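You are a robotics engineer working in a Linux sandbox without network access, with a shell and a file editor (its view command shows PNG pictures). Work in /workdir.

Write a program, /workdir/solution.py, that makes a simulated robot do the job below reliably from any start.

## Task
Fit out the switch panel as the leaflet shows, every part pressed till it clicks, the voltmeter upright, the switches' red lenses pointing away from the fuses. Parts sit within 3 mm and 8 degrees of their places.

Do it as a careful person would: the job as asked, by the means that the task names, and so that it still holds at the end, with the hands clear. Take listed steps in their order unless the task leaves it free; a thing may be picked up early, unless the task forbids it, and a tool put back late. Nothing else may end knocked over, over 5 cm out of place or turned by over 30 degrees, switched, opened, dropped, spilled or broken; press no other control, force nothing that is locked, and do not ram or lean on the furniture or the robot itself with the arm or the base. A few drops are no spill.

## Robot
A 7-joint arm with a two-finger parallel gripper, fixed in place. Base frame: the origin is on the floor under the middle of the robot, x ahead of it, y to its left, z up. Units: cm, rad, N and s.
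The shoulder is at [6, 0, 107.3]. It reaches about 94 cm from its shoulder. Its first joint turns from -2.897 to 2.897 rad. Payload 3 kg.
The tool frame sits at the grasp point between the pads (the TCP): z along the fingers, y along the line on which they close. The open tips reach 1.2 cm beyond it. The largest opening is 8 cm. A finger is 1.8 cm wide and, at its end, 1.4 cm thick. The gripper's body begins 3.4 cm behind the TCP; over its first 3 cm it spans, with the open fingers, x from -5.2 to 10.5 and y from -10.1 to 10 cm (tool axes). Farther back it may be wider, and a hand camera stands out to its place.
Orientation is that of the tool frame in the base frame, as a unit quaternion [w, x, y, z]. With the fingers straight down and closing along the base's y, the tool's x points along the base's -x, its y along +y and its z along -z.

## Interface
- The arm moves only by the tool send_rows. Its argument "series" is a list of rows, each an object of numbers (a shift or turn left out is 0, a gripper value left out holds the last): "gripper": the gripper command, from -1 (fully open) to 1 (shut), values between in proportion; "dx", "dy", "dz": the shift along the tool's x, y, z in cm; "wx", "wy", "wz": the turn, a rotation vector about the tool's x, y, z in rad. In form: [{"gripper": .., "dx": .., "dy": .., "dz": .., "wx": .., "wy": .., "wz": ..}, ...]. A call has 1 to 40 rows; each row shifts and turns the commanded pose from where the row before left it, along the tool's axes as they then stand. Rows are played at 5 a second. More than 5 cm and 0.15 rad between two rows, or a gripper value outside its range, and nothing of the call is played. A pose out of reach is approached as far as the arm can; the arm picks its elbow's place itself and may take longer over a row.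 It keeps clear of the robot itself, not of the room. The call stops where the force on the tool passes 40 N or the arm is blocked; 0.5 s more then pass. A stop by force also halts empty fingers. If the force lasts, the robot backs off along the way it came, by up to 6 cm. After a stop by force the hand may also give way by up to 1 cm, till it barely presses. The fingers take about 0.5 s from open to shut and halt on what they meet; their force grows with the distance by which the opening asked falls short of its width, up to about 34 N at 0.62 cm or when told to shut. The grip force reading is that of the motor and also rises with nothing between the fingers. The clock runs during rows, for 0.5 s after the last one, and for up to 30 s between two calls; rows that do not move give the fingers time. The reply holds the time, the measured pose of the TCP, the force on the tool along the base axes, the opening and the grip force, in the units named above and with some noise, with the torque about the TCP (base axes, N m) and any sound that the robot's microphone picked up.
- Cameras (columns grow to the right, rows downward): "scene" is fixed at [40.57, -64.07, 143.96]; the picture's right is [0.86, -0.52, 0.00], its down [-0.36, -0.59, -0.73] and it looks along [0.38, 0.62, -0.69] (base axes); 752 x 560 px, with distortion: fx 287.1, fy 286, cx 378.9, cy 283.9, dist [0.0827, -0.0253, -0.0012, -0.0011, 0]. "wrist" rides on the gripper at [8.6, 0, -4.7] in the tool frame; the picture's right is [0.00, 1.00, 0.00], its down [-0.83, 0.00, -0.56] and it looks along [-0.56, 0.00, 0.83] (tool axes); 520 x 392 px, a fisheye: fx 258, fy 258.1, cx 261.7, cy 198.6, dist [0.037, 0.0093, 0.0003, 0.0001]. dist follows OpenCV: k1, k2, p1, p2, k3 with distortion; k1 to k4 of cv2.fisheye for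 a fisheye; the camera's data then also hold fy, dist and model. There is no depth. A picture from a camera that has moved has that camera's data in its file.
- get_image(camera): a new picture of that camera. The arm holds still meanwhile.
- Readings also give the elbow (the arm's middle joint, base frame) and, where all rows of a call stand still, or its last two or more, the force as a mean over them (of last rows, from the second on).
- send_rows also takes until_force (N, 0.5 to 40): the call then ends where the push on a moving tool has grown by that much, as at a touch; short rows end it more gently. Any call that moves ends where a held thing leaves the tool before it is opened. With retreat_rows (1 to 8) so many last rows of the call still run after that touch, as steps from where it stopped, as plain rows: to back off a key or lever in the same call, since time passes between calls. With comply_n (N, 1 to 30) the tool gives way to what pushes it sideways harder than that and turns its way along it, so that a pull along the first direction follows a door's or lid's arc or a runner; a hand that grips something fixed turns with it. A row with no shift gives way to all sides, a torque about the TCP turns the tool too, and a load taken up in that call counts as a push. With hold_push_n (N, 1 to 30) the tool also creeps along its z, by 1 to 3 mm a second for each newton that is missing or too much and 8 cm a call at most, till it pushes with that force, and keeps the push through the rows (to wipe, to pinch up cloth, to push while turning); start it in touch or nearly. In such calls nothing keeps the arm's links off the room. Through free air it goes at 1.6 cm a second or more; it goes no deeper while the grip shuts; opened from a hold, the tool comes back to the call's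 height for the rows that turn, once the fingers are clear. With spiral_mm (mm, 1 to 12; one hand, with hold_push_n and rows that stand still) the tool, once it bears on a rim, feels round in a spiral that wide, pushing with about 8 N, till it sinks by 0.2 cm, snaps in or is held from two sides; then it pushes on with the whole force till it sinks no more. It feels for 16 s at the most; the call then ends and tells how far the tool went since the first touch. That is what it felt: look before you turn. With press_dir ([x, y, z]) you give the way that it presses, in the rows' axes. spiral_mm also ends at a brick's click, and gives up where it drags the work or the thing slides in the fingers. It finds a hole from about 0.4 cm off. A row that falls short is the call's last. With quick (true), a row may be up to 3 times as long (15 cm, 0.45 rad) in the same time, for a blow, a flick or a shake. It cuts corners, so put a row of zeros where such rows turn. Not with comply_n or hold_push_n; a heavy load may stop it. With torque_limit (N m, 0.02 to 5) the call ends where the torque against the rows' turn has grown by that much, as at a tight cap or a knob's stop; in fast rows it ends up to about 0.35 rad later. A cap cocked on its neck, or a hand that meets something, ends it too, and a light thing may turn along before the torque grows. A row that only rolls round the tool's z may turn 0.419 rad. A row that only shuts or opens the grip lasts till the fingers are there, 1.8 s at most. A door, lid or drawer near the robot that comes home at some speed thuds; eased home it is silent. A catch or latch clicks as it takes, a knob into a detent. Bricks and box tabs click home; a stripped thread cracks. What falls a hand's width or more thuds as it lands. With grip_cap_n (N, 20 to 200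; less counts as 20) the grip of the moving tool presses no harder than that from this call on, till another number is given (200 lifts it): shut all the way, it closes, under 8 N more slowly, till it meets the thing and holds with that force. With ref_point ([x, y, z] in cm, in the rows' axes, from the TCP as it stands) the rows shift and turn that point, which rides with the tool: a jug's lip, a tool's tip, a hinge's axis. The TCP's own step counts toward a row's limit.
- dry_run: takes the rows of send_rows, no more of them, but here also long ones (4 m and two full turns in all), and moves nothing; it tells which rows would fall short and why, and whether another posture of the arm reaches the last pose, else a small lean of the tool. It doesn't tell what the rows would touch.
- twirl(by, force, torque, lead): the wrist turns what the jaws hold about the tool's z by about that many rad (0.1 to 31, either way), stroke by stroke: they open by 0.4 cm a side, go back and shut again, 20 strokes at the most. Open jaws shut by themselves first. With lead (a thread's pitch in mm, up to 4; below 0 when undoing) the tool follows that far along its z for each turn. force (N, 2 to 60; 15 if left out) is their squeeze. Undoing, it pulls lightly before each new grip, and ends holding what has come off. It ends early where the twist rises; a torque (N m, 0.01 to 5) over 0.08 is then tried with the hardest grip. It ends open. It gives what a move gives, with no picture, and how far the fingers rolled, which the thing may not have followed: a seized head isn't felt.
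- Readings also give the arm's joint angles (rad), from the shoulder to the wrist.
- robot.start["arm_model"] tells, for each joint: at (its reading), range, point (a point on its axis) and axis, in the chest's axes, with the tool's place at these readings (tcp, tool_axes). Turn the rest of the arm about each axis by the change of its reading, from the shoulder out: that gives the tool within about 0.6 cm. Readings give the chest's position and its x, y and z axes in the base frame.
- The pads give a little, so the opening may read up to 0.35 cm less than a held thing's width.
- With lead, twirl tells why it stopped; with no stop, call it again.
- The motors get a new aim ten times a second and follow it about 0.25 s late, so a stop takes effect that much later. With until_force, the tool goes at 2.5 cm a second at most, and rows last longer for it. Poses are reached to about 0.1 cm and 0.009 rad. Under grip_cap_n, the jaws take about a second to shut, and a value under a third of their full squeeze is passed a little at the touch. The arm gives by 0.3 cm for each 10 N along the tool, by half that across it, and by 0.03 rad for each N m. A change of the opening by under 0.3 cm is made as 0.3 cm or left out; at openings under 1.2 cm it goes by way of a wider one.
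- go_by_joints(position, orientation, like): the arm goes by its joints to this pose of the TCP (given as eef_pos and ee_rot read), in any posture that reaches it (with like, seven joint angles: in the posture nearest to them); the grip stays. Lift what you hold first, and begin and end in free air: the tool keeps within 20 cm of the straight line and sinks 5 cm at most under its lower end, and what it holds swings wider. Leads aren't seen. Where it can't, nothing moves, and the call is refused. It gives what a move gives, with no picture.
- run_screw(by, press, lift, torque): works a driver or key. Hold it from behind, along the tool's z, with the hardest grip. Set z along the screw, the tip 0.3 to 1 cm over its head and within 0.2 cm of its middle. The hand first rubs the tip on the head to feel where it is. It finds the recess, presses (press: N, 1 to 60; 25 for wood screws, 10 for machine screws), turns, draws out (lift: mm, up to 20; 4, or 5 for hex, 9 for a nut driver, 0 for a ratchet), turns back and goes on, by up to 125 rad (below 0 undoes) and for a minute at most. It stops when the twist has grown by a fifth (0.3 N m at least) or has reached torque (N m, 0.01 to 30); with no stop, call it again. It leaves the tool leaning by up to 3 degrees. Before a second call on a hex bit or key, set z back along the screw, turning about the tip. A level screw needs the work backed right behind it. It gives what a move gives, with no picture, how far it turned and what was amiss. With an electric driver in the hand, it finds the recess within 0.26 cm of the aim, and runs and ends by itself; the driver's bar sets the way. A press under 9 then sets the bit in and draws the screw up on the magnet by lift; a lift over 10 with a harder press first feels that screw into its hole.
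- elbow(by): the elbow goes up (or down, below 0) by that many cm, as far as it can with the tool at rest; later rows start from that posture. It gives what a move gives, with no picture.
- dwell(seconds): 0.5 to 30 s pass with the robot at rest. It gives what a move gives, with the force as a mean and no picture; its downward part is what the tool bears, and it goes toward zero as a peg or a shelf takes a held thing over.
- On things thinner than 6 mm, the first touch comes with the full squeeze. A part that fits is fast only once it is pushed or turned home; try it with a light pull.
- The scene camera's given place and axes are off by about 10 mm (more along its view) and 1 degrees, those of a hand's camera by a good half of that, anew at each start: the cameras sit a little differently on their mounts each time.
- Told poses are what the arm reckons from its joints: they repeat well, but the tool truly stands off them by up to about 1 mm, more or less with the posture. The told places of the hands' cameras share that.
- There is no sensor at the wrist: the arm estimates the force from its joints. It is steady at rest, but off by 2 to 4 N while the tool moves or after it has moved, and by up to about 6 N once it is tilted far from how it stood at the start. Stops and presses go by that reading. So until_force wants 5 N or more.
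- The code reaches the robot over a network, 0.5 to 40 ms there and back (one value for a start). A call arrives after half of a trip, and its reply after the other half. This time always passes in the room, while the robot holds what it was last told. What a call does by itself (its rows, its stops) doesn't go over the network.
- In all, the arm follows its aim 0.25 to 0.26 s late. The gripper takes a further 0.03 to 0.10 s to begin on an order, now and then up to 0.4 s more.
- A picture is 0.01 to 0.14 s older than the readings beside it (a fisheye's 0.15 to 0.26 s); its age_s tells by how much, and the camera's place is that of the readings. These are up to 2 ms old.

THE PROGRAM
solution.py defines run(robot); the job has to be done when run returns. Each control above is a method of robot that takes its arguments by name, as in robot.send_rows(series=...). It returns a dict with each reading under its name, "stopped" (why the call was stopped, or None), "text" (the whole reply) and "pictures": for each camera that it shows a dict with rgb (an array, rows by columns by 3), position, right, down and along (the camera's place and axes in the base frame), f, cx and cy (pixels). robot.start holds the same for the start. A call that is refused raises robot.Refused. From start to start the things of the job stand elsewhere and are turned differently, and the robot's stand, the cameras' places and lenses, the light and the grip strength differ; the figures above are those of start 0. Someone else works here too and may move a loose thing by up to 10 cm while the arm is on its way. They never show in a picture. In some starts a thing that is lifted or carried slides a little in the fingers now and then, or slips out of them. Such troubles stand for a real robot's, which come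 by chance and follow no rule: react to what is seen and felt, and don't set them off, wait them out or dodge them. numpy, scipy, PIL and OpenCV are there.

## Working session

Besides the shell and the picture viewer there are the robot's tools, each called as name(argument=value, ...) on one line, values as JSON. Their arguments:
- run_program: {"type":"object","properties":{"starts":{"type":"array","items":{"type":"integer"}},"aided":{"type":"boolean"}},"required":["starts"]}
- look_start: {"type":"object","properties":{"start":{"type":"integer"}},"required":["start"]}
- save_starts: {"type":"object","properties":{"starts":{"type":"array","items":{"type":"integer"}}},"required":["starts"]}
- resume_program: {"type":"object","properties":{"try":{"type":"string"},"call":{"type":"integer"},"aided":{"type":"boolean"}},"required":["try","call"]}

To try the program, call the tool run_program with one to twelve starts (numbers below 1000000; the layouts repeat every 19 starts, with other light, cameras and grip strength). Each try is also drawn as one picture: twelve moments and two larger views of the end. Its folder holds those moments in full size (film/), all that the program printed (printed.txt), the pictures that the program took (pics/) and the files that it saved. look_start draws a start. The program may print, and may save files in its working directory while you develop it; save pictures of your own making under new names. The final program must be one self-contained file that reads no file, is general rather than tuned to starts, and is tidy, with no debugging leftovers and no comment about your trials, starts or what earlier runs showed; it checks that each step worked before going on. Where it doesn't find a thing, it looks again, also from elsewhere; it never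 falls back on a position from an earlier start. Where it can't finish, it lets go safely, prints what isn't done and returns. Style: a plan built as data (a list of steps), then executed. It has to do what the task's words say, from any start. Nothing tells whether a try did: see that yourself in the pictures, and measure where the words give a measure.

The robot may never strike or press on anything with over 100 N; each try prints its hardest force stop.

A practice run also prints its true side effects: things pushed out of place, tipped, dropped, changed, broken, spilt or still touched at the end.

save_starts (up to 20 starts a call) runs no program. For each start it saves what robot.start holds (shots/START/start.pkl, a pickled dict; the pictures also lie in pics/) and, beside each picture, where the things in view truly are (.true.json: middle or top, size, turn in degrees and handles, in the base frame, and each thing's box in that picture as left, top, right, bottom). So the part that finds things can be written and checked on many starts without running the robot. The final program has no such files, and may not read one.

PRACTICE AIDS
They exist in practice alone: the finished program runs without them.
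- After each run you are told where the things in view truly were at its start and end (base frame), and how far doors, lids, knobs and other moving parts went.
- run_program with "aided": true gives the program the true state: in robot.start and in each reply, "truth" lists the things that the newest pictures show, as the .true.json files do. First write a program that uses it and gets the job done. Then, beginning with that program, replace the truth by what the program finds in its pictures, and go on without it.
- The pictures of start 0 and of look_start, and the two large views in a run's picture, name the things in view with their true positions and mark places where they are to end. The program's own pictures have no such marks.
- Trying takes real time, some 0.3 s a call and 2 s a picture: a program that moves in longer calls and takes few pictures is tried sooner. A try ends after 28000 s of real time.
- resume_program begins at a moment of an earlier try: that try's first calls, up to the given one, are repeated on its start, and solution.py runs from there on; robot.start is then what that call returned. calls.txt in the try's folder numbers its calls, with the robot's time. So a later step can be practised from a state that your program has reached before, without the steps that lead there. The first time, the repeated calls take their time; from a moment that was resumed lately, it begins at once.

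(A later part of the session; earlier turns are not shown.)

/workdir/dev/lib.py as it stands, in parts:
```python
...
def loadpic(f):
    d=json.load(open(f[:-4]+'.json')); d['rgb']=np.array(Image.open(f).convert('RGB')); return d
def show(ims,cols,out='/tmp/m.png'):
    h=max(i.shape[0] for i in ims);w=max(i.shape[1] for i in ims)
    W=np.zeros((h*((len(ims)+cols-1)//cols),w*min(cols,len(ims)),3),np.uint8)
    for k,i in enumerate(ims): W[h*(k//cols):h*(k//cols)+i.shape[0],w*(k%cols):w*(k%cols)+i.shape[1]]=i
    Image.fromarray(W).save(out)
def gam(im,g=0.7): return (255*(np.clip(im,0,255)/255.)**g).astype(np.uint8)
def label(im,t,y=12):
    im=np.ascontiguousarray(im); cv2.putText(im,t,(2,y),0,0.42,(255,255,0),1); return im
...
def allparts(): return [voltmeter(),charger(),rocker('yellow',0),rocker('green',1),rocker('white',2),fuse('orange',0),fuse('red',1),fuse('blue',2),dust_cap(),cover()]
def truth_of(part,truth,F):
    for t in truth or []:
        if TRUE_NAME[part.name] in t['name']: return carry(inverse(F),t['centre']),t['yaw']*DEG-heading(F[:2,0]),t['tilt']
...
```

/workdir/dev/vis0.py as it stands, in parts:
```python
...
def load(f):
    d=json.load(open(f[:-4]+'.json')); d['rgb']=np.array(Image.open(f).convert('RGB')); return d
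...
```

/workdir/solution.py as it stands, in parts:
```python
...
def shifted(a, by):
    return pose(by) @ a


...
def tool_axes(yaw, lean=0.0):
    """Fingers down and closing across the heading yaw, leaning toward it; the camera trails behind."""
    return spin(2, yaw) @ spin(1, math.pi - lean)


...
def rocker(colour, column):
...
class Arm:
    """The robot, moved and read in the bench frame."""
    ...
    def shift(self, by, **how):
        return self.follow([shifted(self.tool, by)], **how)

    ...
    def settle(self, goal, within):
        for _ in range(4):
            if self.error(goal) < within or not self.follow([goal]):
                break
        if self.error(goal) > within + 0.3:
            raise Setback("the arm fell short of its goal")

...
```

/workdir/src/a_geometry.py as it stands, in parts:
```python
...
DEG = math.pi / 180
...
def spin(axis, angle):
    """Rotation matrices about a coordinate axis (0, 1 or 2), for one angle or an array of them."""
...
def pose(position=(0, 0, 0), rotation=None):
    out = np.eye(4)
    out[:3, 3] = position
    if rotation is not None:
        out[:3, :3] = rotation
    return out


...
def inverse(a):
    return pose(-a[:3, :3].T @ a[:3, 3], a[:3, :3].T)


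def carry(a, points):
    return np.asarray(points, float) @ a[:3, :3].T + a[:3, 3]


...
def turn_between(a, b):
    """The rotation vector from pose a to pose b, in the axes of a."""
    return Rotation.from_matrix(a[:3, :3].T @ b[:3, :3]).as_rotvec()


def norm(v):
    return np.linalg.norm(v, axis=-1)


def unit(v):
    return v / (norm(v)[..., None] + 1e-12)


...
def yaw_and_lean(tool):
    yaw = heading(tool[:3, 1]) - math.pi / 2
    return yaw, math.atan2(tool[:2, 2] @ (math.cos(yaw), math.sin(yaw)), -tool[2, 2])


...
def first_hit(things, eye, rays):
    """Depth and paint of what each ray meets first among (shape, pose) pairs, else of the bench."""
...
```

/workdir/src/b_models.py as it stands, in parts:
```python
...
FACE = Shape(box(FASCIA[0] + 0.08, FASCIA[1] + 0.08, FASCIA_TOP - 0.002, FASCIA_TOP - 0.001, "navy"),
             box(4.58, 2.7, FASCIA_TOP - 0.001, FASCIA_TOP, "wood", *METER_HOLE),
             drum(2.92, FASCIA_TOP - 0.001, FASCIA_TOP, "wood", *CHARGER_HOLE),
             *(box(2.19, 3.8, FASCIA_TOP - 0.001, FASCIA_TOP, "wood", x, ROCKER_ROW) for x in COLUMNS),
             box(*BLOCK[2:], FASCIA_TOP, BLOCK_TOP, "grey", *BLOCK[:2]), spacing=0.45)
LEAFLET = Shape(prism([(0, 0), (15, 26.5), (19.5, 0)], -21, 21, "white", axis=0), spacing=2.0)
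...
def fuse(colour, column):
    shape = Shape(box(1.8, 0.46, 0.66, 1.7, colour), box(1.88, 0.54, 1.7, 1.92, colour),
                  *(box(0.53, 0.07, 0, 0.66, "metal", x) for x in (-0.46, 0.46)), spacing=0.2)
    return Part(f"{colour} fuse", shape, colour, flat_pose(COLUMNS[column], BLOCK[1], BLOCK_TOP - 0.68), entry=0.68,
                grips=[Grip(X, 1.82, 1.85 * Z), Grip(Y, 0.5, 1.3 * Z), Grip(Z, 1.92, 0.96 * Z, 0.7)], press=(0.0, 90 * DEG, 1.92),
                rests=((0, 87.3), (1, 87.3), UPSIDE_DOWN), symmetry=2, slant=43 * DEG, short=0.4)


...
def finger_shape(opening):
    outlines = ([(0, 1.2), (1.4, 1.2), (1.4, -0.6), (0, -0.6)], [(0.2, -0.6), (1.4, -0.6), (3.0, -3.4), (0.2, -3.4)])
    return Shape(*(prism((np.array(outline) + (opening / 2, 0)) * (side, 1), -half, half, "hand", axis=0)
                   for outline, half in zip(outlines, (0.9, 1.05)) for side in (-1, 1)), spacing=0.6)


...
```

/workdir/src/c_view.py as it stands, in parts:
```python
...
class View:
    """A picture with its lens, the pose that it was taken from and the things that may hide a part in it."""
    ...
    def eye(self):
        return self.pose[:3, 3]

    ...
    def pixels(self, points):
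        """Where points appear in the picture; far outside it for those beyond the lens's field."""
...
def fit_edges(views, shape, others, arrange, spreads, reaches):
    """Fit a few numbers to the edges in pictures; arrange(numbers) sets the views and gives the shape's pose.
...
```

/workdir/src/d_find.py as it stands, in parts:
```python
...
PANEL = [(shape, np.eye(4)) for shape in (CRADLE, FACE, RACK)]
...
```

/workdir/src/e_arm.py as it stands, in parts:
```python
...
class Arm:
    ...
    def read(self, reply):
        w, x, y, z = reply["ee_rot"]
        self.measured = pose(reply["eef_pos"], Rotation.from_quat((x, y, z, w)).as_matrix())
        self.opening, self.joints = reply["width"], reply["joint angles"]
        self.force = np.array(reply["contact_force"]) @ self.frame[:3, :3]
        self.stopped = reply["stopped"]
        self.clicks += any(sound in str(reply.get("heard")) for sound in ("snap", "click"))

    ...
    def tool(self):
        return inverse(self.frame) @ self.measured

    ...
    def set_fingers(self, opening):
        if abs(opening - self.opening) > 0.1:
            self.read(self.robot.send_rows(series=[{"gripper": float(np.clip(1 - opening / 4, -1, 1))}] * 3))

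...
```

```bash
cd /workdir; grep -v '^   [0-9]' runs/017_start1/trace.txt | grep -v "^# peck 0.[123]\|^# peck -\|^# peck 0.0[1-9]\|^> \(approach\|pick\|bring\|put_down\|insert\)" | sed -n '22,175p' | cut -c1-170 | tr '\n' '~' | sed 's/~      / | /g' | tr '~' '\n'
```

```text
# plan charger final w3.68 o5.08 rough False merit 4.0 pick [-235.76    0.  ] place [90.  0.] at [-6.4 -2.5  1.8] hold [0.   0.   3.93]
# spot charger  | [sup 10.3 col 0.28 edge 0.86 exp 1.00] [-12.31  11.59   1.71] yaw 29.8 true-est [-0.03  0.01  0.03] tyaw 31 tilt 0
# hold charger  | [-6.37 -2.5   6.93] yaw 0.1 true-est [-0.09  0.04  0.01] tyaw 2 tilt 0  | [-6.37 -2.4   6.95] yaw 0.1 true-est [-0.09 -0.07 -0.  ] tyaw 2 tilt 0 [-0.11 -0.02  0.  ] 0.82
# peck 0 0 0.06
# pushed -0.05 1
# seated charger  | [sup 9.9 col 0.28 edge 0.00 exp 1.00] [-6.4  -2.5   3.51] yaw 0.0 true-est [-0.06  0.03  0.03] tyaw 2 tilt 0  | [sup 10.7 col 0.34 edge 0.67 exp 1.00] [-6.37 -2.44  3.51] yaw 1.5 true-est [-0.09 -0.03  0.03] tyaw 2 tilt 0
# plan voltmeter final w4.88 o6.28 rough False merit 4.0 pick [28.58  0.  ] place [-90.   0.] at [-6.4  2.7  2.3] hold [0.   0.   3.43]
# spot voltmeter  | [sup 21.4 col 0.96 edge 0.97 exp 1.00] [-21.57 -16.45   1.4 ] yaw 118.8 true-est [-0.08 -0.1   0.05] tyaw 119 tilt 0
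# hold voltmeter  | [-6.39  2.71  6.68] yaw 0.3 true-est [-0.    0.13  0.16] tyaw 0 tilt 0  | [-6.39  2.74  6.69] yaw 0.3 true-est [-0.    0.1   0.15] tyaw 0 tilt 0 [-0.01 -0.    0.02] 0.73
# peck 0 0 1.75
# pushed -0.08 1
# seated voltmeter  | [sup 11.7 col 0.81 edge 0.00 exp 1.00] [-6.4   2.7   3.69] yaw 0.0 true-est [-0.14 -0.    0.05] tyaw 0 tilt 0  | [sup 12.4 col 0.83 edge 0.77 exp 1.00] [-6.41  2.63  3.69] yaw -0.5 true-est [-0.12  0.07  0.05] tyaw 0 tilt 0
# plan white switch stage w4.34 o5.74 rough False merit 4.8 pick [-20.28   0.  ] place [0. 0.] at [ 29.   -13.     1.03] hold [ 0.07 -0.    2.71]
# spot white switch  | [sup 11.9 col 0.68 edge 0.86 exp 1.00] [ 26.96 -12.55   1.2 ] yaw -19.8 true-est [-0.11 -0.01  0.04] tyaw -20 tilt 85
# plan white switch stage w4.34 o5.74 rough False merit 2.4 pick [-180.  -45.] place [-180.    40.1] at [ 27.   -13.    -0.04] hold [0.85 0.   2.77]
# spot white switch  | [sup 11.0 col 0.40 edge 0.94 exp 1.00] [ 27.03 -12.93   1.2 ] yaw -0.8 true-est [-0.04  0.1   0.04] tyaw -1 tilt 85
# plan white switch final w4.34 o5.74 rough False merit 4.0 pick [0. 0.] place [0. 0.] at [7.2 2.4 1.9] hold [0.   0.   3.83]
# spot white switch  | [sup 14.9 col 0.67 edge 0.86 exp 1.00] [ 27.2  -12.61   1.97] yaw 1.5 true-est [-0.13 -0.01  0.07] tyaw 2 tilt 0
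# hold white switch  | [7.24 2.45 7.35] yaw 0.2 true-est [-0.13  0.05  0.09] tyaw 0 tilt 1  | [7.16 2.45 7.42] yaw 0.2 true-est [-0.04  0.05  0.02] tyaw 0 tilt 1 [ 0.05 -0.07  0.02] 0.55
# peck 0 0 2.22
# pushed -0.03 1
# seated white switch  | [sup 5.2 col 0.25 edge 0.00 exp 1.00] [7.2  2.4  3.91] yaw 0.0 true-est [-0.09 -0.05  0.03] tyaw 0 tilt 0  | [sup 6.2 col 0.30 edge 0.90 exp 1.00] [7.28 2.4  3.91] yaw -0.2 true-est [-0.17 -0.04  0.03] tyaw 0 tilt 0
# plan green switch stage w4.34 o5.74 rough False merit 4.7 pick [81.84 10.  ] place [-180.   10.] at [ 29.   -11.     1.03] hold [0.2  0.   2.72]
# spot green switch  | [sup 20.1 col 0.79 edge 0.91 exp 1.00] [24.74 11.    1.2 ] yaw -99.6 true-est [-0.03  0.07  0.04] tyaw -99 tilt 85
# plan green switch stage w4.34 o5.74 rough False merit 2.4 pick [-180.  -45.] place [-180.    40.1] at [ 27.   -12.    -0.04] hold [0.85 0.   2.77]
# spot green switch  | [sup 11.6 col 0.63 edge 0.98 exp 1.00] [ 27.07 -10.9    1.2 ] yaw 0.7 true-est [-0.08  0.04  0.04] tyaw 0 tilt 85
# plan green switch final w4.34 o5.74 rough False merit 4.0 pick [0. 0.] place [0. 0.] at [3.2 2.4 1.9] hold [0.   0.   3.83]
# spot green switch  | [sup 16.0 col 0.81 edge 0.90 exp 1.00] [ 27.21 -11.91   1.97] yaw -0.3 true-est [-0.15 -0.01  0.07] tyaw 0 tilt 0
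# hold green switch  | [3.25 2.41 7.29] yaw 0.1 true-est [-0.17  0.01  0.05] tyaw 0 tilt 0  | [3.27 2.41 7.39] yaw 0.1 true-est [-0.19  0.01 -0.05] tyaw 0 tilt 0 [-0.04 -0.1   0.01] 0.38
# peck 0 0 2.17
# pushed -0.07 1
# seated green switch  | [sup 7.6 col 0.38 edge 0.00 exp 1.00] [3.2  2.4  3.91] yaw 0.0 true-est [-0.05 -0.05  0.03] tyaw 0 tilt 0  | [sup 8.0 col 0.42 edge 0.90 exp 1.00] [3.33 2.41 3.91] yaw 0.1 true-est [-0.17 -0.06  0.03] tyaw 0 tilt 0
# plan yellow switch stage w4.34 o5.74 rough False merit 3.9 pick [-240.42    0.  ] place [-180.    0.] at [ 29.   -11.     1.03] hold [ 0.07 -0.    2.71]
# spot yellow switch  | [sup 19.4 col 0.93 edge 0.87 exp 1.00] [19.53  3.65  1.2 ] yaw -60.7 true-est [-0.04  0.05  0.04] tyaw -61 tilt 85
> recover
> find yellow switch
# search yellow switch None
# search yellow switch  | [18.43 -3.59  1.2 ] yaw -63.7 true-est [-0.21 -0.06  0.04] tyaw -64 tilt 85
# plan yellow switch stage w4.34 o5.74 rough False merit 4.0 pick [-63.35 -10.  ] place [  0. -10.] at [ 29.   -12.     1.03] hold [ 0.2  -0.    2.72]
# spot yellow switch  | [sup 17.5 col 0.87 edge 0.96 exp 1.00] [18.35 -3.64  1.2 ] yaw -63.7 true-est [-0.13 -0.01  0.04] tyaw -64 tilt 85
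# plan yellow switch stage w4.34 o5.74 rough False merit 2.4 pick [-180.  -45.] place [-180.    40.1] at [ 27.   -12.    -0.04] hold [0.85 0.   2.77]
# spot yellow switch  | [sup 12.8 col 0.83 edge 0.86 exp 1.00] [ 27.1  -11.97   1.2 ] yaw 0.1 true-est [-0.03  0.05  0.04] tyaw 0 tilt 85
# plan yellow switch final w4.34 o5.74 rough False merit 4.0 pick [0. 0.] place [0. 0.] at [-0.8  2.4  1.9] hold [0.   0.   3.83]
# spot yellow switch  | [sup 16.7 col 0.86 edge 0.90 exp 1.00] [ 27.31 -11.88   1.97] yaw 0.2 true-est [-0.18  0.04  0.07] tyaw 0 tilt 0
# hold yellow switch  | [-0.76  2.39  7.28] yaw 0.2 true-est [-0.12  0.03  0.16] tyaw 0 tilt 1  | [-0.73  2.39  7.41] yaw 0.2 true-est [-0.15  0.03  0.03] tyaw 0 tilt 1 [-0.03 -0.13  0.  ] 0.35
# peck 0 0 2.22
# pushed -0.09 1
# seated yellow switch  | [sup 12.6 col 0.60 edge 0.00 exp 1.00] [-0.8   2.4   3.91] yaw 0.0 true-est [-0.08  0.02  0.03] tyaw 0 tilt 0  | [sup 12.4 col 0.62 edge 0.90 exp 1.00] [-0.73  2.44  3.91] yaw 0.2 true-est [-0.15 -0.03  0.03] tyaw 0 tilt 0
# plan blue fuse stage w1.82 o3.22 rough False merit 4.3 pick [-261.82  -10.  ] place [-45. -10.] at [24.32 -9.32  0.2 ] hold [0.   1.18 1.91]
# spot blue fuse  | [sup 2.8 col 0.76 edge 0.89 exp 1.00] [ 3.78 13.13  0.24] yaw -171.5 true-est [-0.07 -0.03  0.1 ] tyaw 189 tilt 87
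# plan blue fuse final w1.82 o3.22 rough False merit 2.3 pick [-45. -50.] place [90.  37.3] at [ 7.2  -3.4   4.82] hold [-0.    1.3   1.91]
# spot blue fuse  | [sup 2.8 col 0.93 edge 0.88 exp 1.00] [25.08 -9.87  0.24] yaw 44.8 true-est [-0.14  0.08  0.1 ] tyaw 45 tilt 87
# hold blue fuse  | [ 7.1  -3.46  8.76] yaw -180.0 true-est [-0.12  0.02  0.09] tyaw 180 tilt 2  | [ 7.1  -3.43  8.77] yaw -180.0 true-est [-0.12 -0.02  0.07] tyaw 180 tilt 2 [-0.02  0.01 -0.01] 0.49
# peck 0 0 0.55
# pushed 0.24 0
> press blue fuse
# touch 0.39
# pressed -0.04
# seated blue fuse  | [sup 2.0 col 0.72 edge 0.00 exp 1.00] [ 7.2  -3.4   5.38] yaw 0.0 true-est [-0.01  0.02  0.06] tyaw 180 tilt 0  | [sup 1.9 col 0.70 edge 0.93 exp 1.00] [ 7.22 -3.32  5.38] yaw -0.9 true-est [-0.04 -0.06  0.06] tyaw 180 tilt 0
# plan red fuse final w1.82 o3.22 rough False merit 1.5 pick [-157.7  -45. ] place [90.  42.3] at [ 3.2  -3.4   4.82] hold [0.   1.33 1.91]
# spot red fuse  | [sup 2.7 col 0.89 edge 0.92 exp 1.00] [-22.51   3.69   0.24] yaw -68.4 true-est [-0.15  0.12  0.1 ] tyaw -69 tilt 87
> recover
# plan red fuse final w1.82 o3.22 rough False merit 1.5 pick [-158.38  -45.  ] place [90.  42.3] at [ 3.2  -3.4   4.82] hold [0.   1.33 1.91]
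# spot red fuse  | [sup 2.8 col 0.91 edge 0.88 exp 1.00] [-22.51   3.68   0.24] yaw -70.7 true-est [-0.01  0.14  0.1 ] tyaw -71 tilt 87
> recover
# plan red fuse final w1.82 o3.22 rough False merit 1.5 pick [-160.67  -45.  ] place [90.  42.3] at [ 3.2  -3.4   4.82] hold [0.   1.33 1.91]
# spot red fuse  | [sup 2.7 col 0.91 edge 0.94 exp 1.00] [-22.56   3.61   0.24] yaw -70.7 true-est [-0.02  0.13  0.1 ] tyaw -71 tilt 87
# hold red fuse  | [ 3.17 -3.48  8.78] yaw 179.8 true-est [-0.15  0.17 -0.03] tyaw 180 tilt 1  | [ 3.17 -3.4   8.76] yaw 179.8 true-est [-0.15  0.09 -0.01] tyaw 180 tilt 1 [-0.01  0.08 -0.03] 0.55
# peck 0 0 0.71
# pushed 0.68 0
> press red fuse
# touch -0.33
# pressed -1.22
# seated red fuse  | [sup -3.1 col -0.96 edge 0.00 exp 1.00] [ 3.2  -3.4   5.38] yaw 0.0 true-est [-0.12  2.57 -0.14] tyaw 180 tilt 180  | [sup -3.1 col -0.96 edge 0.00 exp 1.00] [ 3.2  -3.4   5.38] yaw 0.0 true-est [-0.12  2.57 -0.14] tyaw 180 tilt 180
# plan orange fuse final w1.82 o3.22 rough False merit 2.3 pick [-147.12  -50.  ] place [90.  37.3] at [-0.8  -3.4   4.82] hold [0.   1.3  1.91]
# spot orange fuse  | [sup 2.7 col 0.91 edge 0.83 exp 1.00] [-17.75   7.1    0.24] yaw -56.2 true-est [-0.1  -0.03  0.1 ] tyaw -56 tilt 87
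# hold orange fuse  | [-0.82 -3.39  8.79] yaw -179.9 true-est [-0.12 -0.06  0.05] tyaw 181 tilt 1  | [-0.82 -3.46  8.79] yaw -179.9 true-est [-0.12  0.01  0.06] tyaw 181 tilt 1 [ 0.05 -0.04 -0.  ] 0.47
# peck 0 0 0.61
# pushed 0.11 1
# seated orange fuse  | [sup 6.7 col 0.68 edge 0.00 exp 1.00] [-0.8  -3.4   5.38] yaw 0.0 true-est [-0.07  0.02  0.16] tyaw 181 tilt 3  | [sup 7.1 col 0.77 edge 0.96 exp 1.00] [-0.77 -3.08  5.38] yaw -0.2 true-est [-0.11 -0.3   0.16] tyaw 181 tilt 3
# plan dust cap final w2.10 o3.50 rough False merit 4.3 pick [-91.44   0.  ] place [-90.   0.] at [-6.4  -2.5   4.38] hold [0.   0.   2.55]
# spot dust cap  | [sup 8.8 col 0.51 edge 0.38 exp 1.00] [-25.69  -4.08   1.05] yaw -1.3 true-est [-0.29 -0.66 -0.01] tyaw 70 tilt 0
# hold dust cap  | [-6.41 -2.51  8.41] yaw 0.1 true-est [-0.12 -0.59  0.03] tyaw 71 tilt 1  | [-6.42 -2.98  8.54] yaw 0.1 true-est [-0.12 -0.12 -0.09] tyaw 71 tilt 1 [-0.45 -0.13 -0.01] 0.68
# peck 0 0 0.80
> recover
# plan dust cap final w2.10 o3.50 rough False merit 4.3 pick [-91.26   0.  ] place [-90.   0.] at [-6.4  -2.5   4.38] hold [0.   0.   2.55]
# spot dust cap  | [sup 9.2 col 0.53 edge 0.52 exp 1.00] [-25.58  -4.     1.05] yaw -5.2 true-est [-0.25 -0.75 -0.01] tyaw 73 tilt 0
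# hold dust cap  | [-6.39 -2.39  8.36] yaw 0.3 true-est [-0.14 -0.71  0.08] tyaw 78 tilt 0  | [-6.39 -2.77  8.54] yaw 0.4 true-est [-0.14 -0.33 -0.1 ] tyaw 78 tilt 0 [-0.28 -0.18 -0.06] 0.48
# peck 0 0 0.79
> recover
# plan dust cap final w2.10 o3.50 rough False merit 4.3 pick [-95.2   0. ] place [-90.   0.] at [-6.4  -2.5   4.38] hold [0.   0.   2.55]
# spot dust cap  | [sup 10.3 col 0.60 edge 0.48 exp 1.00] [-25.48  -3.93   1.05] yaw -1.3 true-est [-0.35 -0.67 -0.01] tyaw 71 tilt 0
# hold dust cap  | [-6.31 -2.56  8.4 ] yaw 0.1 true-est [-0.08 -0.69  0.04] tyaw 73 tilt 1  | [-6.31 -2.59  8.13] yaw 0.1 true-est [-0.08 -0.66  0.31] tyaw 73 tilt 1 [-0.05  0.27  0.01] 0.00
# peck 0 0 0.81
```

```bash
cd /workdir; cat >> dev/lib.py <<'E'
def runlog(run):
    d=glob.glob(f'/workdir/runs/{run}*')[0]
    log=pickle.load(open(d+'/log.pkl','rb'))
    files=sorted(glob.glob(d+'/pics/*.png'),key=lambda f:int(os.path.basename(f).split('_')[0]))
    files=files[len(files)-len(log):]
    for e,f in zip(log,files): e['file']=f
    return [None]+log
def rview(e):
    v=View(loadpic(e['file'])); v.pose=inverse(e['frame'])@v.told@e['offset']
    v.tool=inverse(e['frame'])@e['measured']; v.hand=[(finger_shape(round(e['opening'],1)),v.tool)]; return v
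def rparts(e):
    P={p.name:p for p in allparts()}
    for n,p in P.items(): p.pose=e['poses'][n]
    return P
def rthings(e,name=None): return PANEL+[(LEAFLET,e['leaflet'])]+[(p.shape,p.pose) for n,p in rparts(e).items() if n!=name and p.pose is not None]
def visible(v,shape,at,others=()):
    pts=carry(at,shape.points); d,_=first_hit([(shape,at),*others,*v.hand],v.eye,unit(pts-v.eye)); return pts[d>norm(pts-v.eye)-0.08]
E
grep -B1 "^# \(spot\|hold\) \(dust\|red\|orange\|green\)" runs/017_start1/trace.txt | grep -v "^--" | paste - - | cut -c1-60; ls runs/017_start1/pics | head -5; ls runs/017_start1/pics | wc -l; grep -n "fell short\|out of reach\|blocked" runs/017_start1/trace.txt | head; awk '/> bring red fuse/{c++} c==1' runs/017_start1/trace.txt | head -8
```

```text
   354 picture 24	# spot green switch 
   368 picture 25	# spot green switch 
   383 picture 26	# spot green switch 
   393 picture 27	# hold green switch 
   744 picture 42	# spot red fuse 
   764 picture 43	# spot red fuse 
   784 picture 44	# spot red fuse 
   797 picture 45	# hold red fuse 
   838 picture 47	# spot orange fuse 
   849 picture 48	# hold orange fuse 
   878 picture 50	# spot dust cap 
   886 picture 51	# hold dust cap 
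   1139 picture 52	# spot dust cap 
   1151 picture 53	# hold dust cap 
   1402 picture 54	# spot dust cap 
   1413 picture 55	# hold dust cap 
000_scene.json
000_scene.png
000_wrist.json
000_wrist.png
003_scene.json
122
> bring red fuse
   754 t920 r40 [-8.57 -1.15  9.79] F[-0.4  0.3 -1.6] w1.79  
   755 t921 r2 [-8.48 -1.12 15.74] F[-0.5  0.8 -1.5] w1.79  
> recover
```

```bash
cd /workdir; cat > /tmp/d.py <<'E'
exec(open('/workdir/dev/lib.py').read())
L=runlog('017'); ims=[]
for k,n in ((50,'dust cap'),(51,'dust cap'),(45,'red fuse'),(48,'orange fuse'),(27,'green switch'),(26,'green switch')):
    e=L[k]; v=rview(e); p=rparts(e)[n]; T=truth_of(p,e['truth'],e['frame'])
    at=v.tool@inverse(e['held'][1]) if e['held'] else p.pose
    im=gam(cv2.resize(v.rgb,None,fx=2,fy=2,interpolation=cv2.INTER_CUBIC),0.6)
    for q in (v.pixels(visible(v,p.shape,at))+.5)*2: cv2.circle(im,(int(q[0]),int(q[1])),1,(255,0,255),-1)
    for q in (v.pixels(visible(v,FACE,np.eye(4),[(p.shape,at)]))+.5)*2: cv2.circle(im,(int(q[0]),int(q[1])),1,(0,255,255),-1)
    ims.append(label(im[250:720,270:770][::-1,::-1],str(k)))
show(ims,3)
E
python /tmp/d.py
```

```text
(no output)
```

View /tmp/m.png

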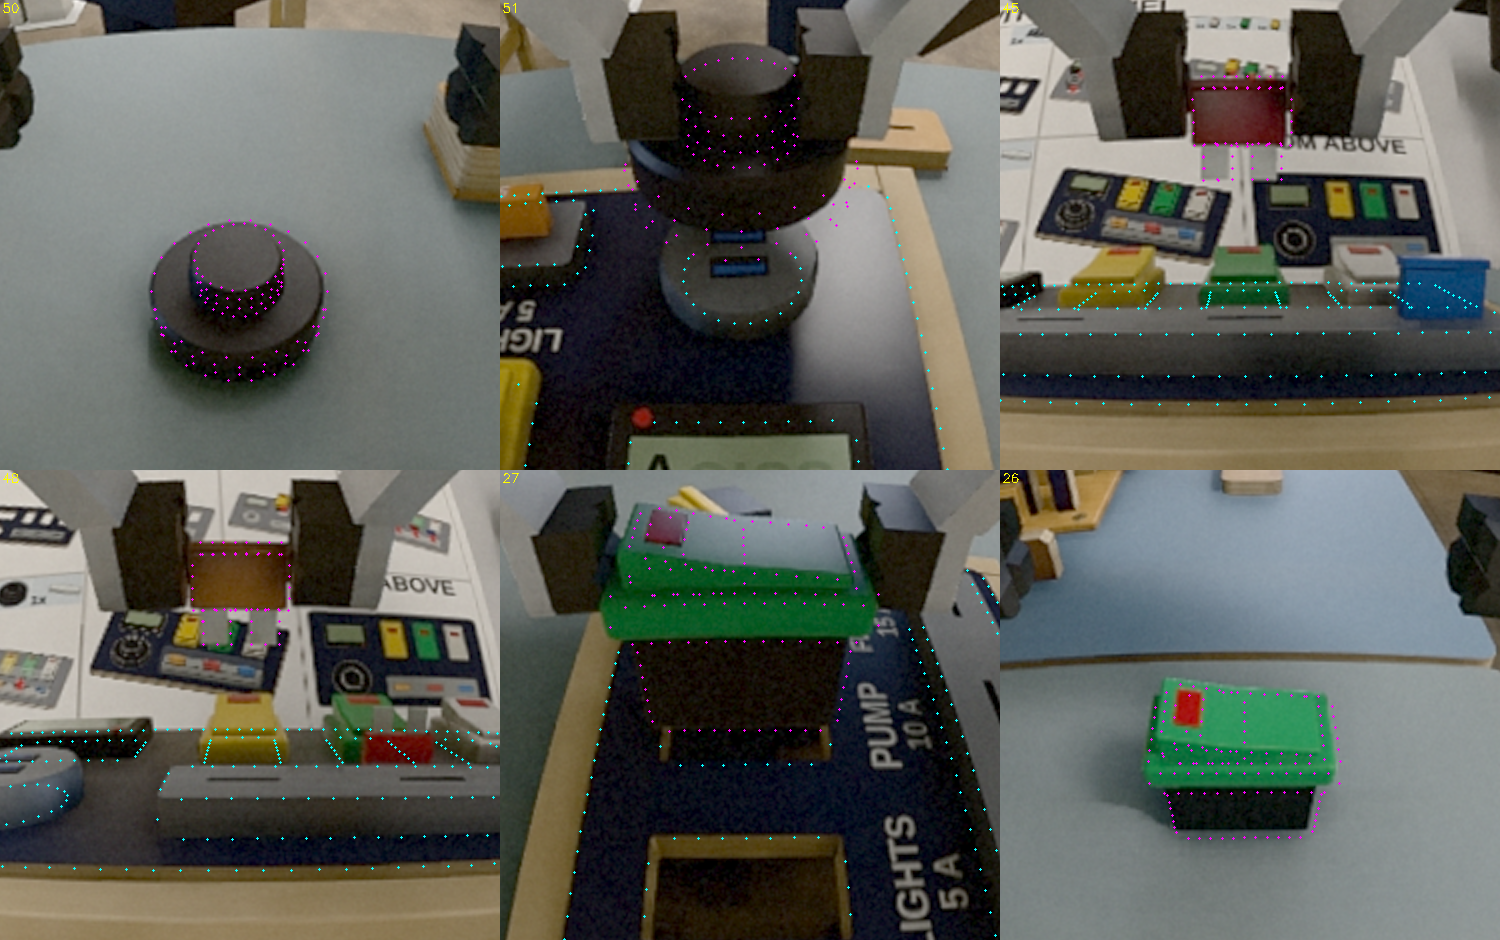

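```bash
cd /workdir; grep "^# peck\|^> insert" runs/017_start1/trace.txt | head -48 | tr '\n' ';' | sed 's/# peck//g; s/> insert/\n/g'; echo; awk '/> insert white/{c++} c==1' runs/017_start1/trace.txt | head -42;  awk '/> bring red fuse/{c++} c==1{print prev} {prev=$0}' runs/017_start1/trace.txt | head -3; sed -n '754,756p' runs/017_start1/calls.txt | cut -c1-250
```

```text
 charger; 0 0 0.06;
 voltmeter; 0 0 1.75; 0.15 0.00 1.76; 0.08 0.13 1.91; -0.07 0.13 1.84; -0.15 0.00 1.80; -0.08 -0.13 0.03;
 white switch; 0 0 2.22; 0.15 0.00 2.23; 0.08 0.13 2.29; -0.07 0.13 2.27; -0.15 0.00 2.36; -0.08 -0.13 2.11; 0.08 -0.13 0.10;
 green switch; 0 0 2.17; 0.15 0.00 2.13; 0.08 0.13 2.27; -0.07 0.13 2.30; -0.15 0.00 2.31; -0.08 -0.13 2.31; 0.08 -0.13 0.03;
 yellow switch; 0 0 2.22; 0.15 0.00 2.15; 0.08 0.13 2.20; -0.07 0.13 2.30; -0.15 0.00 2.32; -0.08 -0.13 1.41;
 blue fuse; 0 0 0.55;
 red fuse; 0 0 0.71;
 orange fuse; 0 0 0.61;
 dust cap; 0 0 0.80; 0.15 0.00 0.76; 0.08 0.13 0.75; -0.07 0.13 0.74; -0.15 0.00 0.76; -0.08 -0.13 0.75; 0.08 -0.13 0.74; 0.30 0.00 0.75; 0.24 0.18 0.73;
> insert white switch
   237 t310 r1 [7.21 2.42 8.39] F[0.4 0.5 0.4] w4.31  
   238 t311 r1 [7.2  2.33 8.49] F[ 0.5 -0.4 -0.7] w4.31  
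   239 t311 r1 [7.2  2.43 8.38] F[ 0.6  0.7 -0.4] w4.31  
   240 t312 r1 [7.21 2.41 8.52] F[-0.3 -0.3 -0.6] w4.31  
   241 t314 r16 [7.19 2.42 7.92] F[ 0.2 -0.5  0.9] w4.31  stopped in row 5: the force on the tool changed by as much as was aske
   242 t315 r2 [7.19 2.42 7.92] F[ 0.4 -0.4  0.4] w4.31  
   243 t316 r13 [7.2  2.41 7.92] F[ 0.6 -0.4  0.8] w4.31  stopped in row 3: the force on the tool changed by as much as was aske
   244 t317 r2 [7.2  2.41 7.92] F[ 0.9 -0.4  0.3] w4.31  
   245 t318 r13 [7.2  2.4  7.91] F[ 0.6 -0.4  0.3] w4.31  stopped in row 3: the force on the tool changed by as much as was aske
   246 t319 r2 [7.2  2.4  7.91] F[ 0.8 -0.3  0. ] w4.31  
   247 t320 r13 [7.2  2.4  7.91] F[0.3 0.1 0.9] w4.31  stopped in row 3: the force on the tool changed by as much as was aske
   248 t321 r2 [7.2  2.4  7.91] F[0.5 0.1 0.6] w4.31  
   249 t322 r13 [7.2  2.4  7.91] F[-0.6 -0.3  0.5] w4.31  stopped in row 3: the force on the tool changed by as much as was aske
   250 t323 r2 [7.2  2.4  7.91] F[-0.6 -0.3  0.3] w4.31  
# peck 0 0 2.22
   251 t324 r1 [7.18 2.4  8.65] F[ 0.6  0.3 -2. ] w4.31  
   252 t324 r1 [7.3  2.42 8.39] F[ 0.1  0.8 -0.1] w4.31  
   253 t325 r1 [7.41 2.42 8.52] F[-0.8 -0.3 -1. ] w4.31  
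   254 t326 r1 [7.27 2.37 8.31] F[ 0.9 -0.2  0.3] w4.31  
   255 t326 r1 [7.37 2.39 8.51] F[-0.4  0.1 -0.9] w4.31  
   256 t328 r16 [7.33 2.43 7.93] F[0.6 0.1 0.1] w4.31  stopped in row 6: the force on the tool changed by as much as was aske
   257 t329 r2 [7.33 2.43 7.93] F[ 0.6 -0.4  0. ] w4.31  
   258 t330 r13 [7.32 2.42 7.92] F[-0.3 -0.1 -0.1] w4.31  stopped in row 3: the force on the tool changed by as much as was aske
   259 t331 r2 [7.32 2.42 7.92] F[-0.5  0.1 -0.4] w4.31  
   260 t332 r13 [7.35 2.44 7.93] F[-0.2 -0.9  0.2] w4.31  stopped in row 3: the force on the tool changed by as much as was aske
   261 t333 r2 [7.35 2.44 7.93] F[-0.4 -0.6  0.1] w4.31  
   262 t334 r13 [7.35 2.44 7.92] F[-0.8 -0.5  0.2] w4.31  stopped in row 3: the force on the tool changed by as much as was aske
   263 t335 r2 [7.35 2.44 7.92] F[-0.6 -0.1 -0.3] w4.31  
   264 t336 r13 [7.34 2.44 7.91] F[-1.1 -0.2  0.1] w4.31  stopped in row 3: the force on the tool changed by as much as was aske
   265 t337 r2 [7.34 2.44 7.92] F[-0.9 -0.1 -0.2] w4.31  
# peck 0.15 0.00 2.23
   266 t338 r1 [7.34 2.44 8.6 ] F[-1.4  0.8 -1.8] w4.31  
   267 t338 r1 [7.3  2.52 8.4 ] F[ 0.3  0.3 -0.1] w4.31  
   268 t339 r1 [7.32 2.46 8.53] F[ 1.3  0.1 -1.3] w4.31  
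   269 t340 r1 [7.22 2.54 8.41] F[ 0.4  0.5 -0.4] w4.31  
   270 t341 r1 [7.26 2.59 8.42] F[-0.8  0.1  0.2] w4.31  
   271 t342 r16 [7.3  2.57 8.  ] F[ 0.2 -0.9  1.5] w4.31  stopped in row 5: the force on the tool changed by as much as was aske
   272 t343 r2 [7.3  2.57 8.  ] F[-0.1 -0.8  1.5] w4.31  
   273 t344 r14 [7.3  2.56 7.99] F[ 0.3 -0.4  0.6] w4.31  stopped in row 3: the force on the tool changed by as much as was aske
   274 t345 r2 [7.3  2.56 7.99] F[ 0.  -0.1  0.3] w4.31  
   275 t346 r14 [7.3  2.54 7.97] F[0.8 0.1 0.9] w4.31  stopped in row 3: the force on the tool changed by as much as was aske
   753 t914 r3 [-23.32   3.31   1.57] F[ 1.8  1.1 -0.6] w1.79  
> bring red fuse
   754 t920 r40 [-8.57 -1.15  9.79] F[-0.4  0.3 -1.6] w1.79  
754 920.3 s send_rows
755 921.4 s send_rows
756 926.4 s send_rows
```

```bash
cd /workdir; cat > /tmp/d.py <<'E'
exec(open('/workdir/dev/lib.py').read())
L=runlog(sys.argv[1]); ims=[]
for k,e in enumerate(L):
    if not e or not e['held']: continue
    n=e['held'][0]; v=rview(e); p=rparts(e)[n]; T=truth_of(p,e['truth'],e['frame']); hold=e['held'][1]; tool=v.tool
    others=rthings(e,n)
    def arr(x): return tool@pose(x[:3],spin(1,x[3]))@inverse(hold)
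    x,sh=fit_edges([v],p.shape,others,arr,(0.3,0.1,0.3,0.1),(8,5,3,2,2))
    at=arr(x)
    oth=[o for o in others if o[0] is not FACE]+[(p.shape,at)]
    y,sh2=fit_edges([v],FACE,oth,lambda y:pose(y),(0.3,0.3,0.1),(6,4,3,2,2))
    import copy
    near=copy.copy(FACE); m=norm(FACE.points-p.seat[:3,3])<6.5; near.points=FACE.points[m]; near.tangents=FACE.tangents[m]
    z,sh3=fit_edges([v],near,oth,lambda y:pose(y),(0.3,0.3,0.1),(6,4,3,2,2))
    print(k,n,'yaw %.0f'%(yaw_and_lean(tool)[0]/DEG),'part shift',(carry(at,p.shape.middle)-carry(arr(np.zeros(4)),p.shape.middle)).round(2),'pitch %.1f %.2f'%(x[3]/DEG,sh),'face',y.round(2),'%.2f'%sh2,'near',z.round(2),'%.2f'%sh3)
E
python /tmp/d.py 017; cp /tmp/d.py dev/align.py
```

```text
14 charger yaw -270 part shift [-0.03  0.08  0.03] pitch 0.2 0.84 face [0.05 0.03 0.03] 0.89 near [0.04 0.05 0.01] 0.92
17 voltmeter yaw -90 part shift [0.04 0.08 0.05] pitch 0.9 0.87 face [ 0.02  0.01 -0.01] 0.68 near [ 0.01  0.18 -0.01] 0.81
22 white switch yaw 0 part shift [0.03 0.09 0.01] pitch -0.0 0.65 face [-0.03  0.04  0.07] 0.88 near [-0.01  0.05  0.05] 0.86
27 green switch yaw 0 part shift [-0.04  0.09  0.14] pitch 0.9 0.63 face [0.   0.01 0.11] 0.91 near [0.01 0.02 0.07] 0.76
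36 yellow switch yaw 0 part shift [-0.04  0.09  0.17] pitch 0.7 0.58 face [0.02 0.02 0.1 ] 0.85 near [0.05 0.04 0.05] 0.75
40 blue fuse yaw 90 part shift [-0.01  0.02  0.02] pitch -0.6 0.50 face [-0.05  0.01 -0.04] 0.65 near [-0.05  0.01 -0.04] 0.73
45 red fuse yaw 90 part shift [-0.06  0.1  -0.02] pitch -1.5 0.89 face [0.08 0.12 0.  ] 0.89 near [0.01 0.1  0.01] 0.88
48 orange fuse yaw 90 part shift [-0.05 -0.07  0.  ] pitch 0.0 0.61 face [0.05 0.1  0.01] 0.90 near [ 0.01  0.12 -0.  ] 0.00
51 dust cap yaw -90 part shift [ 0.04 -0.54  0.08] pitch -1.7 0.86 face [0.08 0.09 0.04] 0.85 near [ 0.06  0.03 -0.01] 0.00
53 dust cap yaw -90 part shift [ 0.03 -0.45  0.15] pitch -3.9 0.45 face [0.11 0.05 0.02] 0.84 near [ 0.09 -0.   -0.  ] 0.00
55 dust cap yaw -90 part shift [-0.03 -0.25 -0.47] pitch -1.9 0.00 face [ 0.05  0.06 -0.01] 0.50 near [ 0.05  0.04 -0.01] 0.00
57 fuse cover yaw 0 part shift [0.04 0.18 0.16] pitch -2.0 0.54 face [0.09 0.04 0.08] 0.78 near [0. 0. 0.] 0.00
```

```bash
cd /workdir; cat > dev/exp.sh <<'E'
# usage: exp.sh RUN script.py  -> solution.py with FRAME/OFFSET of that run
cd /workdir
python - "$1" > /tmp/head.py <<'P'
import sys,glob,pickle
e=pickle.load(open(glob.glob('/workdir/runs/%s*'%sys.argv[1])[0]+'/log.pkl','rb'))[-1]
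print('\n\nFRAME=np.array(%r)\nOFFSET=np.array(%r)\nLEAF=np.array(%r)\nnp.set_printoptions(precision=2,suppress=True,linewidth=200)'%(e['frame'].tolist(),e['offset'].tolist(),e['leaflet'].tolist()))
P
cat src/[a-z]_*.py /tmp/head.py $2 > solution.py; python -c "import solution"
E
cat > /tmp/e.py <<'E'
def run(robot):
    arm=Arm(robot); arm.frame=FRAME; p=rocker('white',2)
    seated=p.seat@pose((0,0,3.83),tool_axes(0)); z0=seated[2,3]
    for x,y in ((0,0),(0,0.1),(0,0.2),(0,-0.2),(0,-0.35),(0.2,-0.08),(0.35,-0.08),(-0.2,-0.08),(-0.35,-0.08)):
        arm.settle(shifted(seated,(x,y,2.9)),0.1)
        out=''
        arm.shift((z0+2.3-arm.tool[2,3])*Z,pace=0.3)
        for k in range(4):
            t=arm.tool[:3,3]-seated[:3,3]; out+=' (%.2f %.2f %.2f|%.0f %.0f %.0f)'%(*t,*arm.force)
            if t[2]<1.8 or k==3: break
            arm.shift(-0.35*Z,pace=0.3)
        print(x,y,out)
        arm.shift(1.5*Z,pace=0.6)
E
sh dev/exp.sh 017 /tmp/e.py; grep -n "picture 22" runs/017_start1/trace.txt
```

```text
312:   236 picture 22
```

resume_program(try="017_start1", call=236)

```text
start 1: the program ran to its end; ended at 359 s after 52 calls; force stops 0; side effects: rocker white is still touched; picture: runs/018_start1/film.png
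truly, at the start (base frame, cm): battery voltmeter middle [29.6, 34.7, 75.4], turned 74.0 degrees; round charger middle [56.1, 48.0, 75.7], turned -14.0 degrees; yellow rocker switch middle [73.0, 19.9, 75.2], turned -106.0 degrees; green rocker switch middle [81.9, 21.4, 75.2], turned -144.0 degrees; white rocker switch middle [66.7, 3.2, 75.2], turned -65.0 degrees; orange blade fuse middle [49.0, 48.7, 74.3], turned -101.0 degrees; red blade fuse middle [43.3, 49.8, 74.3], turned -114.0 degrees; blue blade fuse middle [68.5, 37.7, 74.3], turned 144.0 degrees; clear fuse cover middle [56.2, 14.1, 75.2], turned -41.0 degrees; black dust cap middle [34.9, 46.1, 75.0], turned 25.0 degrees; switch panel fascia middle [56.6, 31.1, 78.2], turned -45.0 degrees
truly, at the end (base frame, cm): battery voltmeter middle [54.0, 37.5, 77.7], turned -45.0 degrees; round charger middle [50.3, 33.9, 77.5], turned -43.0 degrees; yellow rocker switch middle [73.0, 19.9, 75.2], turned -106.0 degrees; green rocker switch middle [81.9, 21.4, 75.2], turned -144.0 degrees; white rocker switch middle [62.9, 28.0, 80.8], turned -45.0 degrees; orange blade fuse middle [49.0, 48.7, 74.3], turned -101.0 degrees; red blade fuse middle [43.3, 49.8, 74.3], turned -114.0 degrees; blue blade fuse middle [68.5, 37.7, 74.3], turned 144.0 degrees; clear fuse cover middle [56.2, 14.1, 75.2], turned -41.0 degrees; black dust cap middle [34.9, 46.1, 75.0], turned 25.0 degrees; switch panel fascia middle [56.6, 31.1, 78.2], turned -45.0 degrees; leaflet middle [74.7, 52.9, 87.3], turned -38.0 degrees; walnut wedge middle [83.6, 2.3, 75.1], turned 45.0 degrees; walnut wedge middle [89.9, 8.6, 75.1], turned 45.0 degrees; black divider middle [90.9, 1.1, 77.6], turned 45.0 degrees; birch side panel middle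 [94.8, -2.8, 79.5], turned 45.0 degrees
0 0  (-0.02 0.05 2.33|0 -0 1) (0.01 0.02 2.21|-0 -3 7) (0.03 0.02 2.20|-1 -6 13) (0.06 0.02 2.17|-1 -8 19)
0 0.1  (0.02 0.09 2.30|-0 -0 1) (0.07 0.06 2.20|-1 -2 5) (0.06 0.03 1.65|0 -6 0)
0 0.2  (-0.05 0.25 2.29|-1 1 1) (-0.03 0.31 2.28|-2 -1 7) (-0.02 0.30 2.27|-3 -2 12) (0.02 0.31 2.28|-4 -5 20)
0 -0.2  (0.05 -0.20 2.31|0 2 1) (0.02 -0.07 2.19|1 0 5) (0.05 -0.17 1.69|1 3 1)
0 -0.35  (-0.02 -0.26 2.29|0 3 1) (-0.00 -0.32 2.32|0 -3 9) (-0.00 -0.29 2.31|-1 -5 15) (0.01 -0.22 2.24|-2 -5 19)
0.2 -0.08  (0.17 -0.11 2.29|0 0 1) (0.13 -0.08 1.97|0 1 2) (0.16 -0.07 1.63|0 1 1)
0.35 -0.08  (0.41 0.00 2.32|-0 0 2) (0.42 0.04 2.28|-1 -1 8) (0.41 0.10 2.27|-1 -3 13) (0.42 0.11 2.26|-3 -5 20)
-0.2 -0.08  (-0.17 -0.08 2.29|0 -0 2) (-0.16 -0.06 2.29|-0 -2 8) (-0.14 0.00 2.27|0 -2 15) (-0.13 0.01 2.27|0 -4 21)
-0.35 -0.08  (-0.31 -0.11 2.32|0 -1 0) (-0.29 -0.07 2.28|-1 -2 7) (-0.28 -0.05 2.26|-0 -3 11) (-0.26 -0.04 2.26|-1 -6 20)
```

```bash
cd /workdir; cat > /tmp/e.py <<'E'
def run(robot):
    arm=Arm(robot); arm.frame=FRAME; p=rocker('white',2)
    seated=p.seat@pose((0,0,3.83),tool_axes(0)); z0=seated[2,3]
    for x,y in ((0,0.03),(0,0.2),(0,-0.4),(0.4,-0.08),(-0.3,0.1),(0.45,0.25)):
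        arm.settle(shifted(seated,(x,y,2.7)),0.1); t0=arm.tool[:3,3]-seated[:3,3]
        o=robot.send_rows(series=[{'dz':0.0}]*3,hold_push_n=9,spiral_mm=6); arm.read(o)
        print(t0,arm.tool[:3,3]-seated[:3,3],arm.force,(turn_between(seated,arm.tool)/DEG).round(1),o['time'],o['stopped'],o.get('heard'))
        if x==0 and y<0.1: print(o['text'][-500:] if y>0 else '')
        arm.shift(3*Z,pace=0.6)
E
sh dev/exp.sh 017 /tmp/e.py
```

```text
(no output)
```

resume_program(try="017_start1", call=236)

```text
start 1: the program ran to its end; ended at 357 s after 20 calls; force stops 0; side effects: rocker white is still touched; picture: runs/019_start1/film.png
truly, at the start (base frame, cm): battery voltmeter middle [29.6, 34.7, 75.4], turned 74.0 degrees; round charger middle [56.1, 48.0, 75.7], turned -14.0 degrees; yellow rocker switch middle [73.0, 19.9, 75.2], turned -106.0 degrees; green rocker switch middle [81.9, 21.4, 75.2], turned -144.0 degrees; white rocker switch middle [66.7, 3.2, 75.2], turned -65.0 degrees; orange blade fuse middle [49.0, 48.7, 74.3], turned -101.0 degrees; red blade fuse middle [43.3, 49.8, 74.3], turned -114.0 degrees; blue blade fuse middle [68.5, 37.7, 74.3], turned 144.0 degrees; clear fuse cover middle [56.2, 14.1, 75.2], turned -41.0 degrees; black dust cap middle [34.9, 46.1, 75.0], turned 25.0 degrees; switch panel fascia middle [56.6, 31.1, 78.2], turned -45.0 degrees
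truly, at the end (base frame, cm): battery voltmeter middle [53.9, 37.6, 77.7], turned -45.0 degrees; round charger middle [50.3, 33.9, 77.5], turned -43.0 degrees; green rocker switch middle [81.9, 21.4, 75.2], turned -144.0 degrees; white rocker switch middle [63.3, 27.8, 80.9], turned -45.0 degrees; orange blade fuse middle [49.0, 48.7, 74.3], turned -101.0 degrees; red blade fuse middle [43.3, 49.8, 74.3], turned -114.0 degrees; blue blade fuse middle [68.5, 37.7, 74.3], turned 144.0 degrees; clear fuse cover middle [56.2, 14.1, 75.2], turned -41.0 degrees; black dust cap middle [34.9, 46.1, 75.0], turned 25.0 degrees; switch panel fascia middle [56.6, 31.1, 78.2], turned -45.0 degrees; leaflet middle [74.7, 52.9, 87.3], turned -38.0 degrees; walnut wedge middle [83.6, 2.3, 75.1], turned 45.0 degrees; walnut wedge middle [89.9, 8.6, 75.1], turned 45.0 degrees; black divider middle [90.9, 1.1, 77.6], turned 45.0 degrees; birch side panel middle [94.8, -2.8, 79.5], turned 45.0 degrees
[-0.    0.04  2.61] [0.11 0.04 0.04] [0.07 0.64 0.8 ] [ 0.4 -0.3 -0. ] 314.0 stopped in row 3: it sank and bears again, or is held from two sides; the commanded pose is now the measured one None
.35, -0.94, 5.01]
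moment: [-0.07, 0.23, -0.03]
width: 4.31
gripper_force: 36.8
joint angles: [0.778, 0.709, -0.344, 1.841, 0.356, 0.66, 1.014]
elbow: [26.8, 16.6, 126.2]
joints allow a turn about the tool's z of: [1.396, -5.411]
the tool went since the first touch: [0.06, -0.06, -2.15]
chest position: [0.0, -0.01, 107.29]
chest axes: [[1.0, 0.0, 0.0], [0.0, 1.0, 0.0], [0.0, 0.0, 1.0]]
stopped in row 3: it sank and bears again, or is held from two sides; the commanded pose is now the measured one
[-0.    0.28  2.64] [0.07 0.   0.05] [0.64 0.07 1.3 ] [ 0.1 -0.3 -0.4] 320.7 stopped in row 3: it sank and bears again, or is held from two sides; the commanded pose is now the measured one None
[ 0.03 -0.35  2.72] [ 0.07 -0.09  0.06] [0.42 0.57 1.9 ] [ 0.2 -0.1 -0. ] 328.9 stopped in row 3: it sank and bears again, or is held from two sides; the commanded pose is now the measured one None

[ 0.33 -0.11  2.73] [ 0.09 -0.11  0.04] [0.57 0.   0.8 ] [ 0.  -0.3 -0.1] 337.3 stopped in row 3: it sank and bears again, or is held from two sides; the commanded pose is now the measured one None
[-0.22  0.14  2.72] [ 0.08 -0.11  0.04] [0.99 0.99 1.9 ] [-0.3 -0.1 -0. ] 345.9 stopped in row 3: it sank and bears again, or is held from two sides; the commanded pose is now the measured one None
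[0.45 0.25 2.64] [ 0.12 -0.01  0.02] [ 0.5  -0.92  1.4 ] [-0.  -0.1 -0.4] 355.1 stopped in row 3: it sank and bears again, or is held from two sides; the commanded pose is now the measured one None
```

```bash
cd /workdir; cat > /tmp/e.py <<'E'
def run(robot):
    arm=Arm(robot); arm.frame=FRAME; p=fuse('red',1)
    seated=p.seat@pose((0,-1.33,1.91),tool_axes(90*DEG,42.3*DEG)); z0=seated[2,3]
    def tr():
        t=[t for t in robot.get_image(camera='wrist')['truth'] if 'red blade' in t['name']][0]; print('   true',carry(inverse(FRAME),t['centre'])-carry(p.seat,p.shape.middle),t['tilt'])
    for x,y in ((-0.2,0.25),):
        arm.settle(shifted(seated,(x,y,1.1)),0.1); t0=arm.tool[:3,3]-seated[:3,3]; tr()
        o=robot.send_rows(series=[{'dz':0.0}]*3,hold_push_n=12,spiral_mm=6,press_dir=(-arm.tool[2,:3]).tolist()); arm.read(o)
        print(t0,arm.tool[:3,3]-seated[:3,3],arm.force,(turn_between(seated,arm.tool)/DEG).round(1),o['time'],o['stopped'],o.get('heard')); tr()
        arm.set_fingers(2.7); tr(); arm.shift(3*Z,pace=0.6); tr()
E
sh dev/exp.sh 017 /tmp/e.py
```

```text
(no output)
```

resume_program(try="017_start1", call=797, aided=true)

```text
start 1: the program ran to its end; ended at 1007 s after 9 calls; force stops 0; side effects: none; picture: runs/020_start1/film.png
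truly, at the start (base frame, cm): battery voltmeter middle [29.6, 34.7, 75.4], turned 74.0 degrees; round charger middle [56.1, 48.0, 75.7], turned -14.0 degrees; yellow rocker switch middle [73.0, 19.9, 75.2], turned -106.0 degrees; green rocker switch middle [81.9, 21.4, 75.2], turned -144.0 degrees; white rocker switch middle [66.7, 3.2, 75.2], turned -65.0 degrees; orange blade fuse middle [49.0, 48.7, 74.3], turned -101.0 degrees; red blade fuse middle [43.3, 49.8, 74.3], turned -114.0 degrees; blue blade fuse middle [68.5, 37.7, 74.3], turned 144.0 degrees; clear fuse cover middle [56.2, 14.1, 75.2], turned -41.0 degrees; black dust cap middle [34.9, 46.1, 75.0], turned 25.0 degrees; switch panel fascia middle [56.6, 31.1, 78.2], turned -45.0 degrees
truly, at the end (base frame, cm): battery voltmeter middle [54.0, 37.5, 77.7], turned -45.0 degrees; round charger middle [50.3, 33.8, 77.5], turned -43.0 degrees; yellow rocker switch middle [57.7, 33.4, 77.9], turned -45.0 degrees; green rocker switch middle [60.6, 30.5, 77.9], turned -45.0 degrees; white rocker switch middle [63.4, 27.7, 77.9], turned -45.0 degrees; orange blade fuse middle [49.0, 48.7, 74.3], turned -101.0 degrees; red blade fuse middle [56.5, 26.4, 79.8], turned 134.0 degrees; blue blade fuse middle [59.3, 23.6, 79.4], turned 135.0 degrees; clear fuse cover middle [56.2, 14.1, 75.2], turned -41.0 degrees; black dust cap middle [34.9, 46.1, 75.0], turned 25.0 degrees; switch panel fascia middle [56.6, 31.1, 78.2], turned -45.0 degrees; leaflet middle [74.7, 52.9, 87.3], turned -38.0 degrees; walnut wedge middle [83.6, 2.3, 75.1], turned 45.0 degrees; walnut wedge middle [89.9, 8.6, 75.1], turned 45.0 degrees; black divider middle [90.9, 1.1, 77.6], turned 45.0 degrees
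   true [-0.33  0.52  1.06] 4
[-0.18  0.27  1.17] [ 0.12 -0.22  0.42] [ 0.71  1.27 -0.3 ] [ 0.7 -0.9  1.8] 1003.8 stopped in row 3: it sank and bears again, or is held from two sides; the commanded pose is now the measured one None
   true [0.03 0.02 0.36] 1
   true [0.03 0.02 0.46] 1
   true [0.03 0.02 0.46] 1
```

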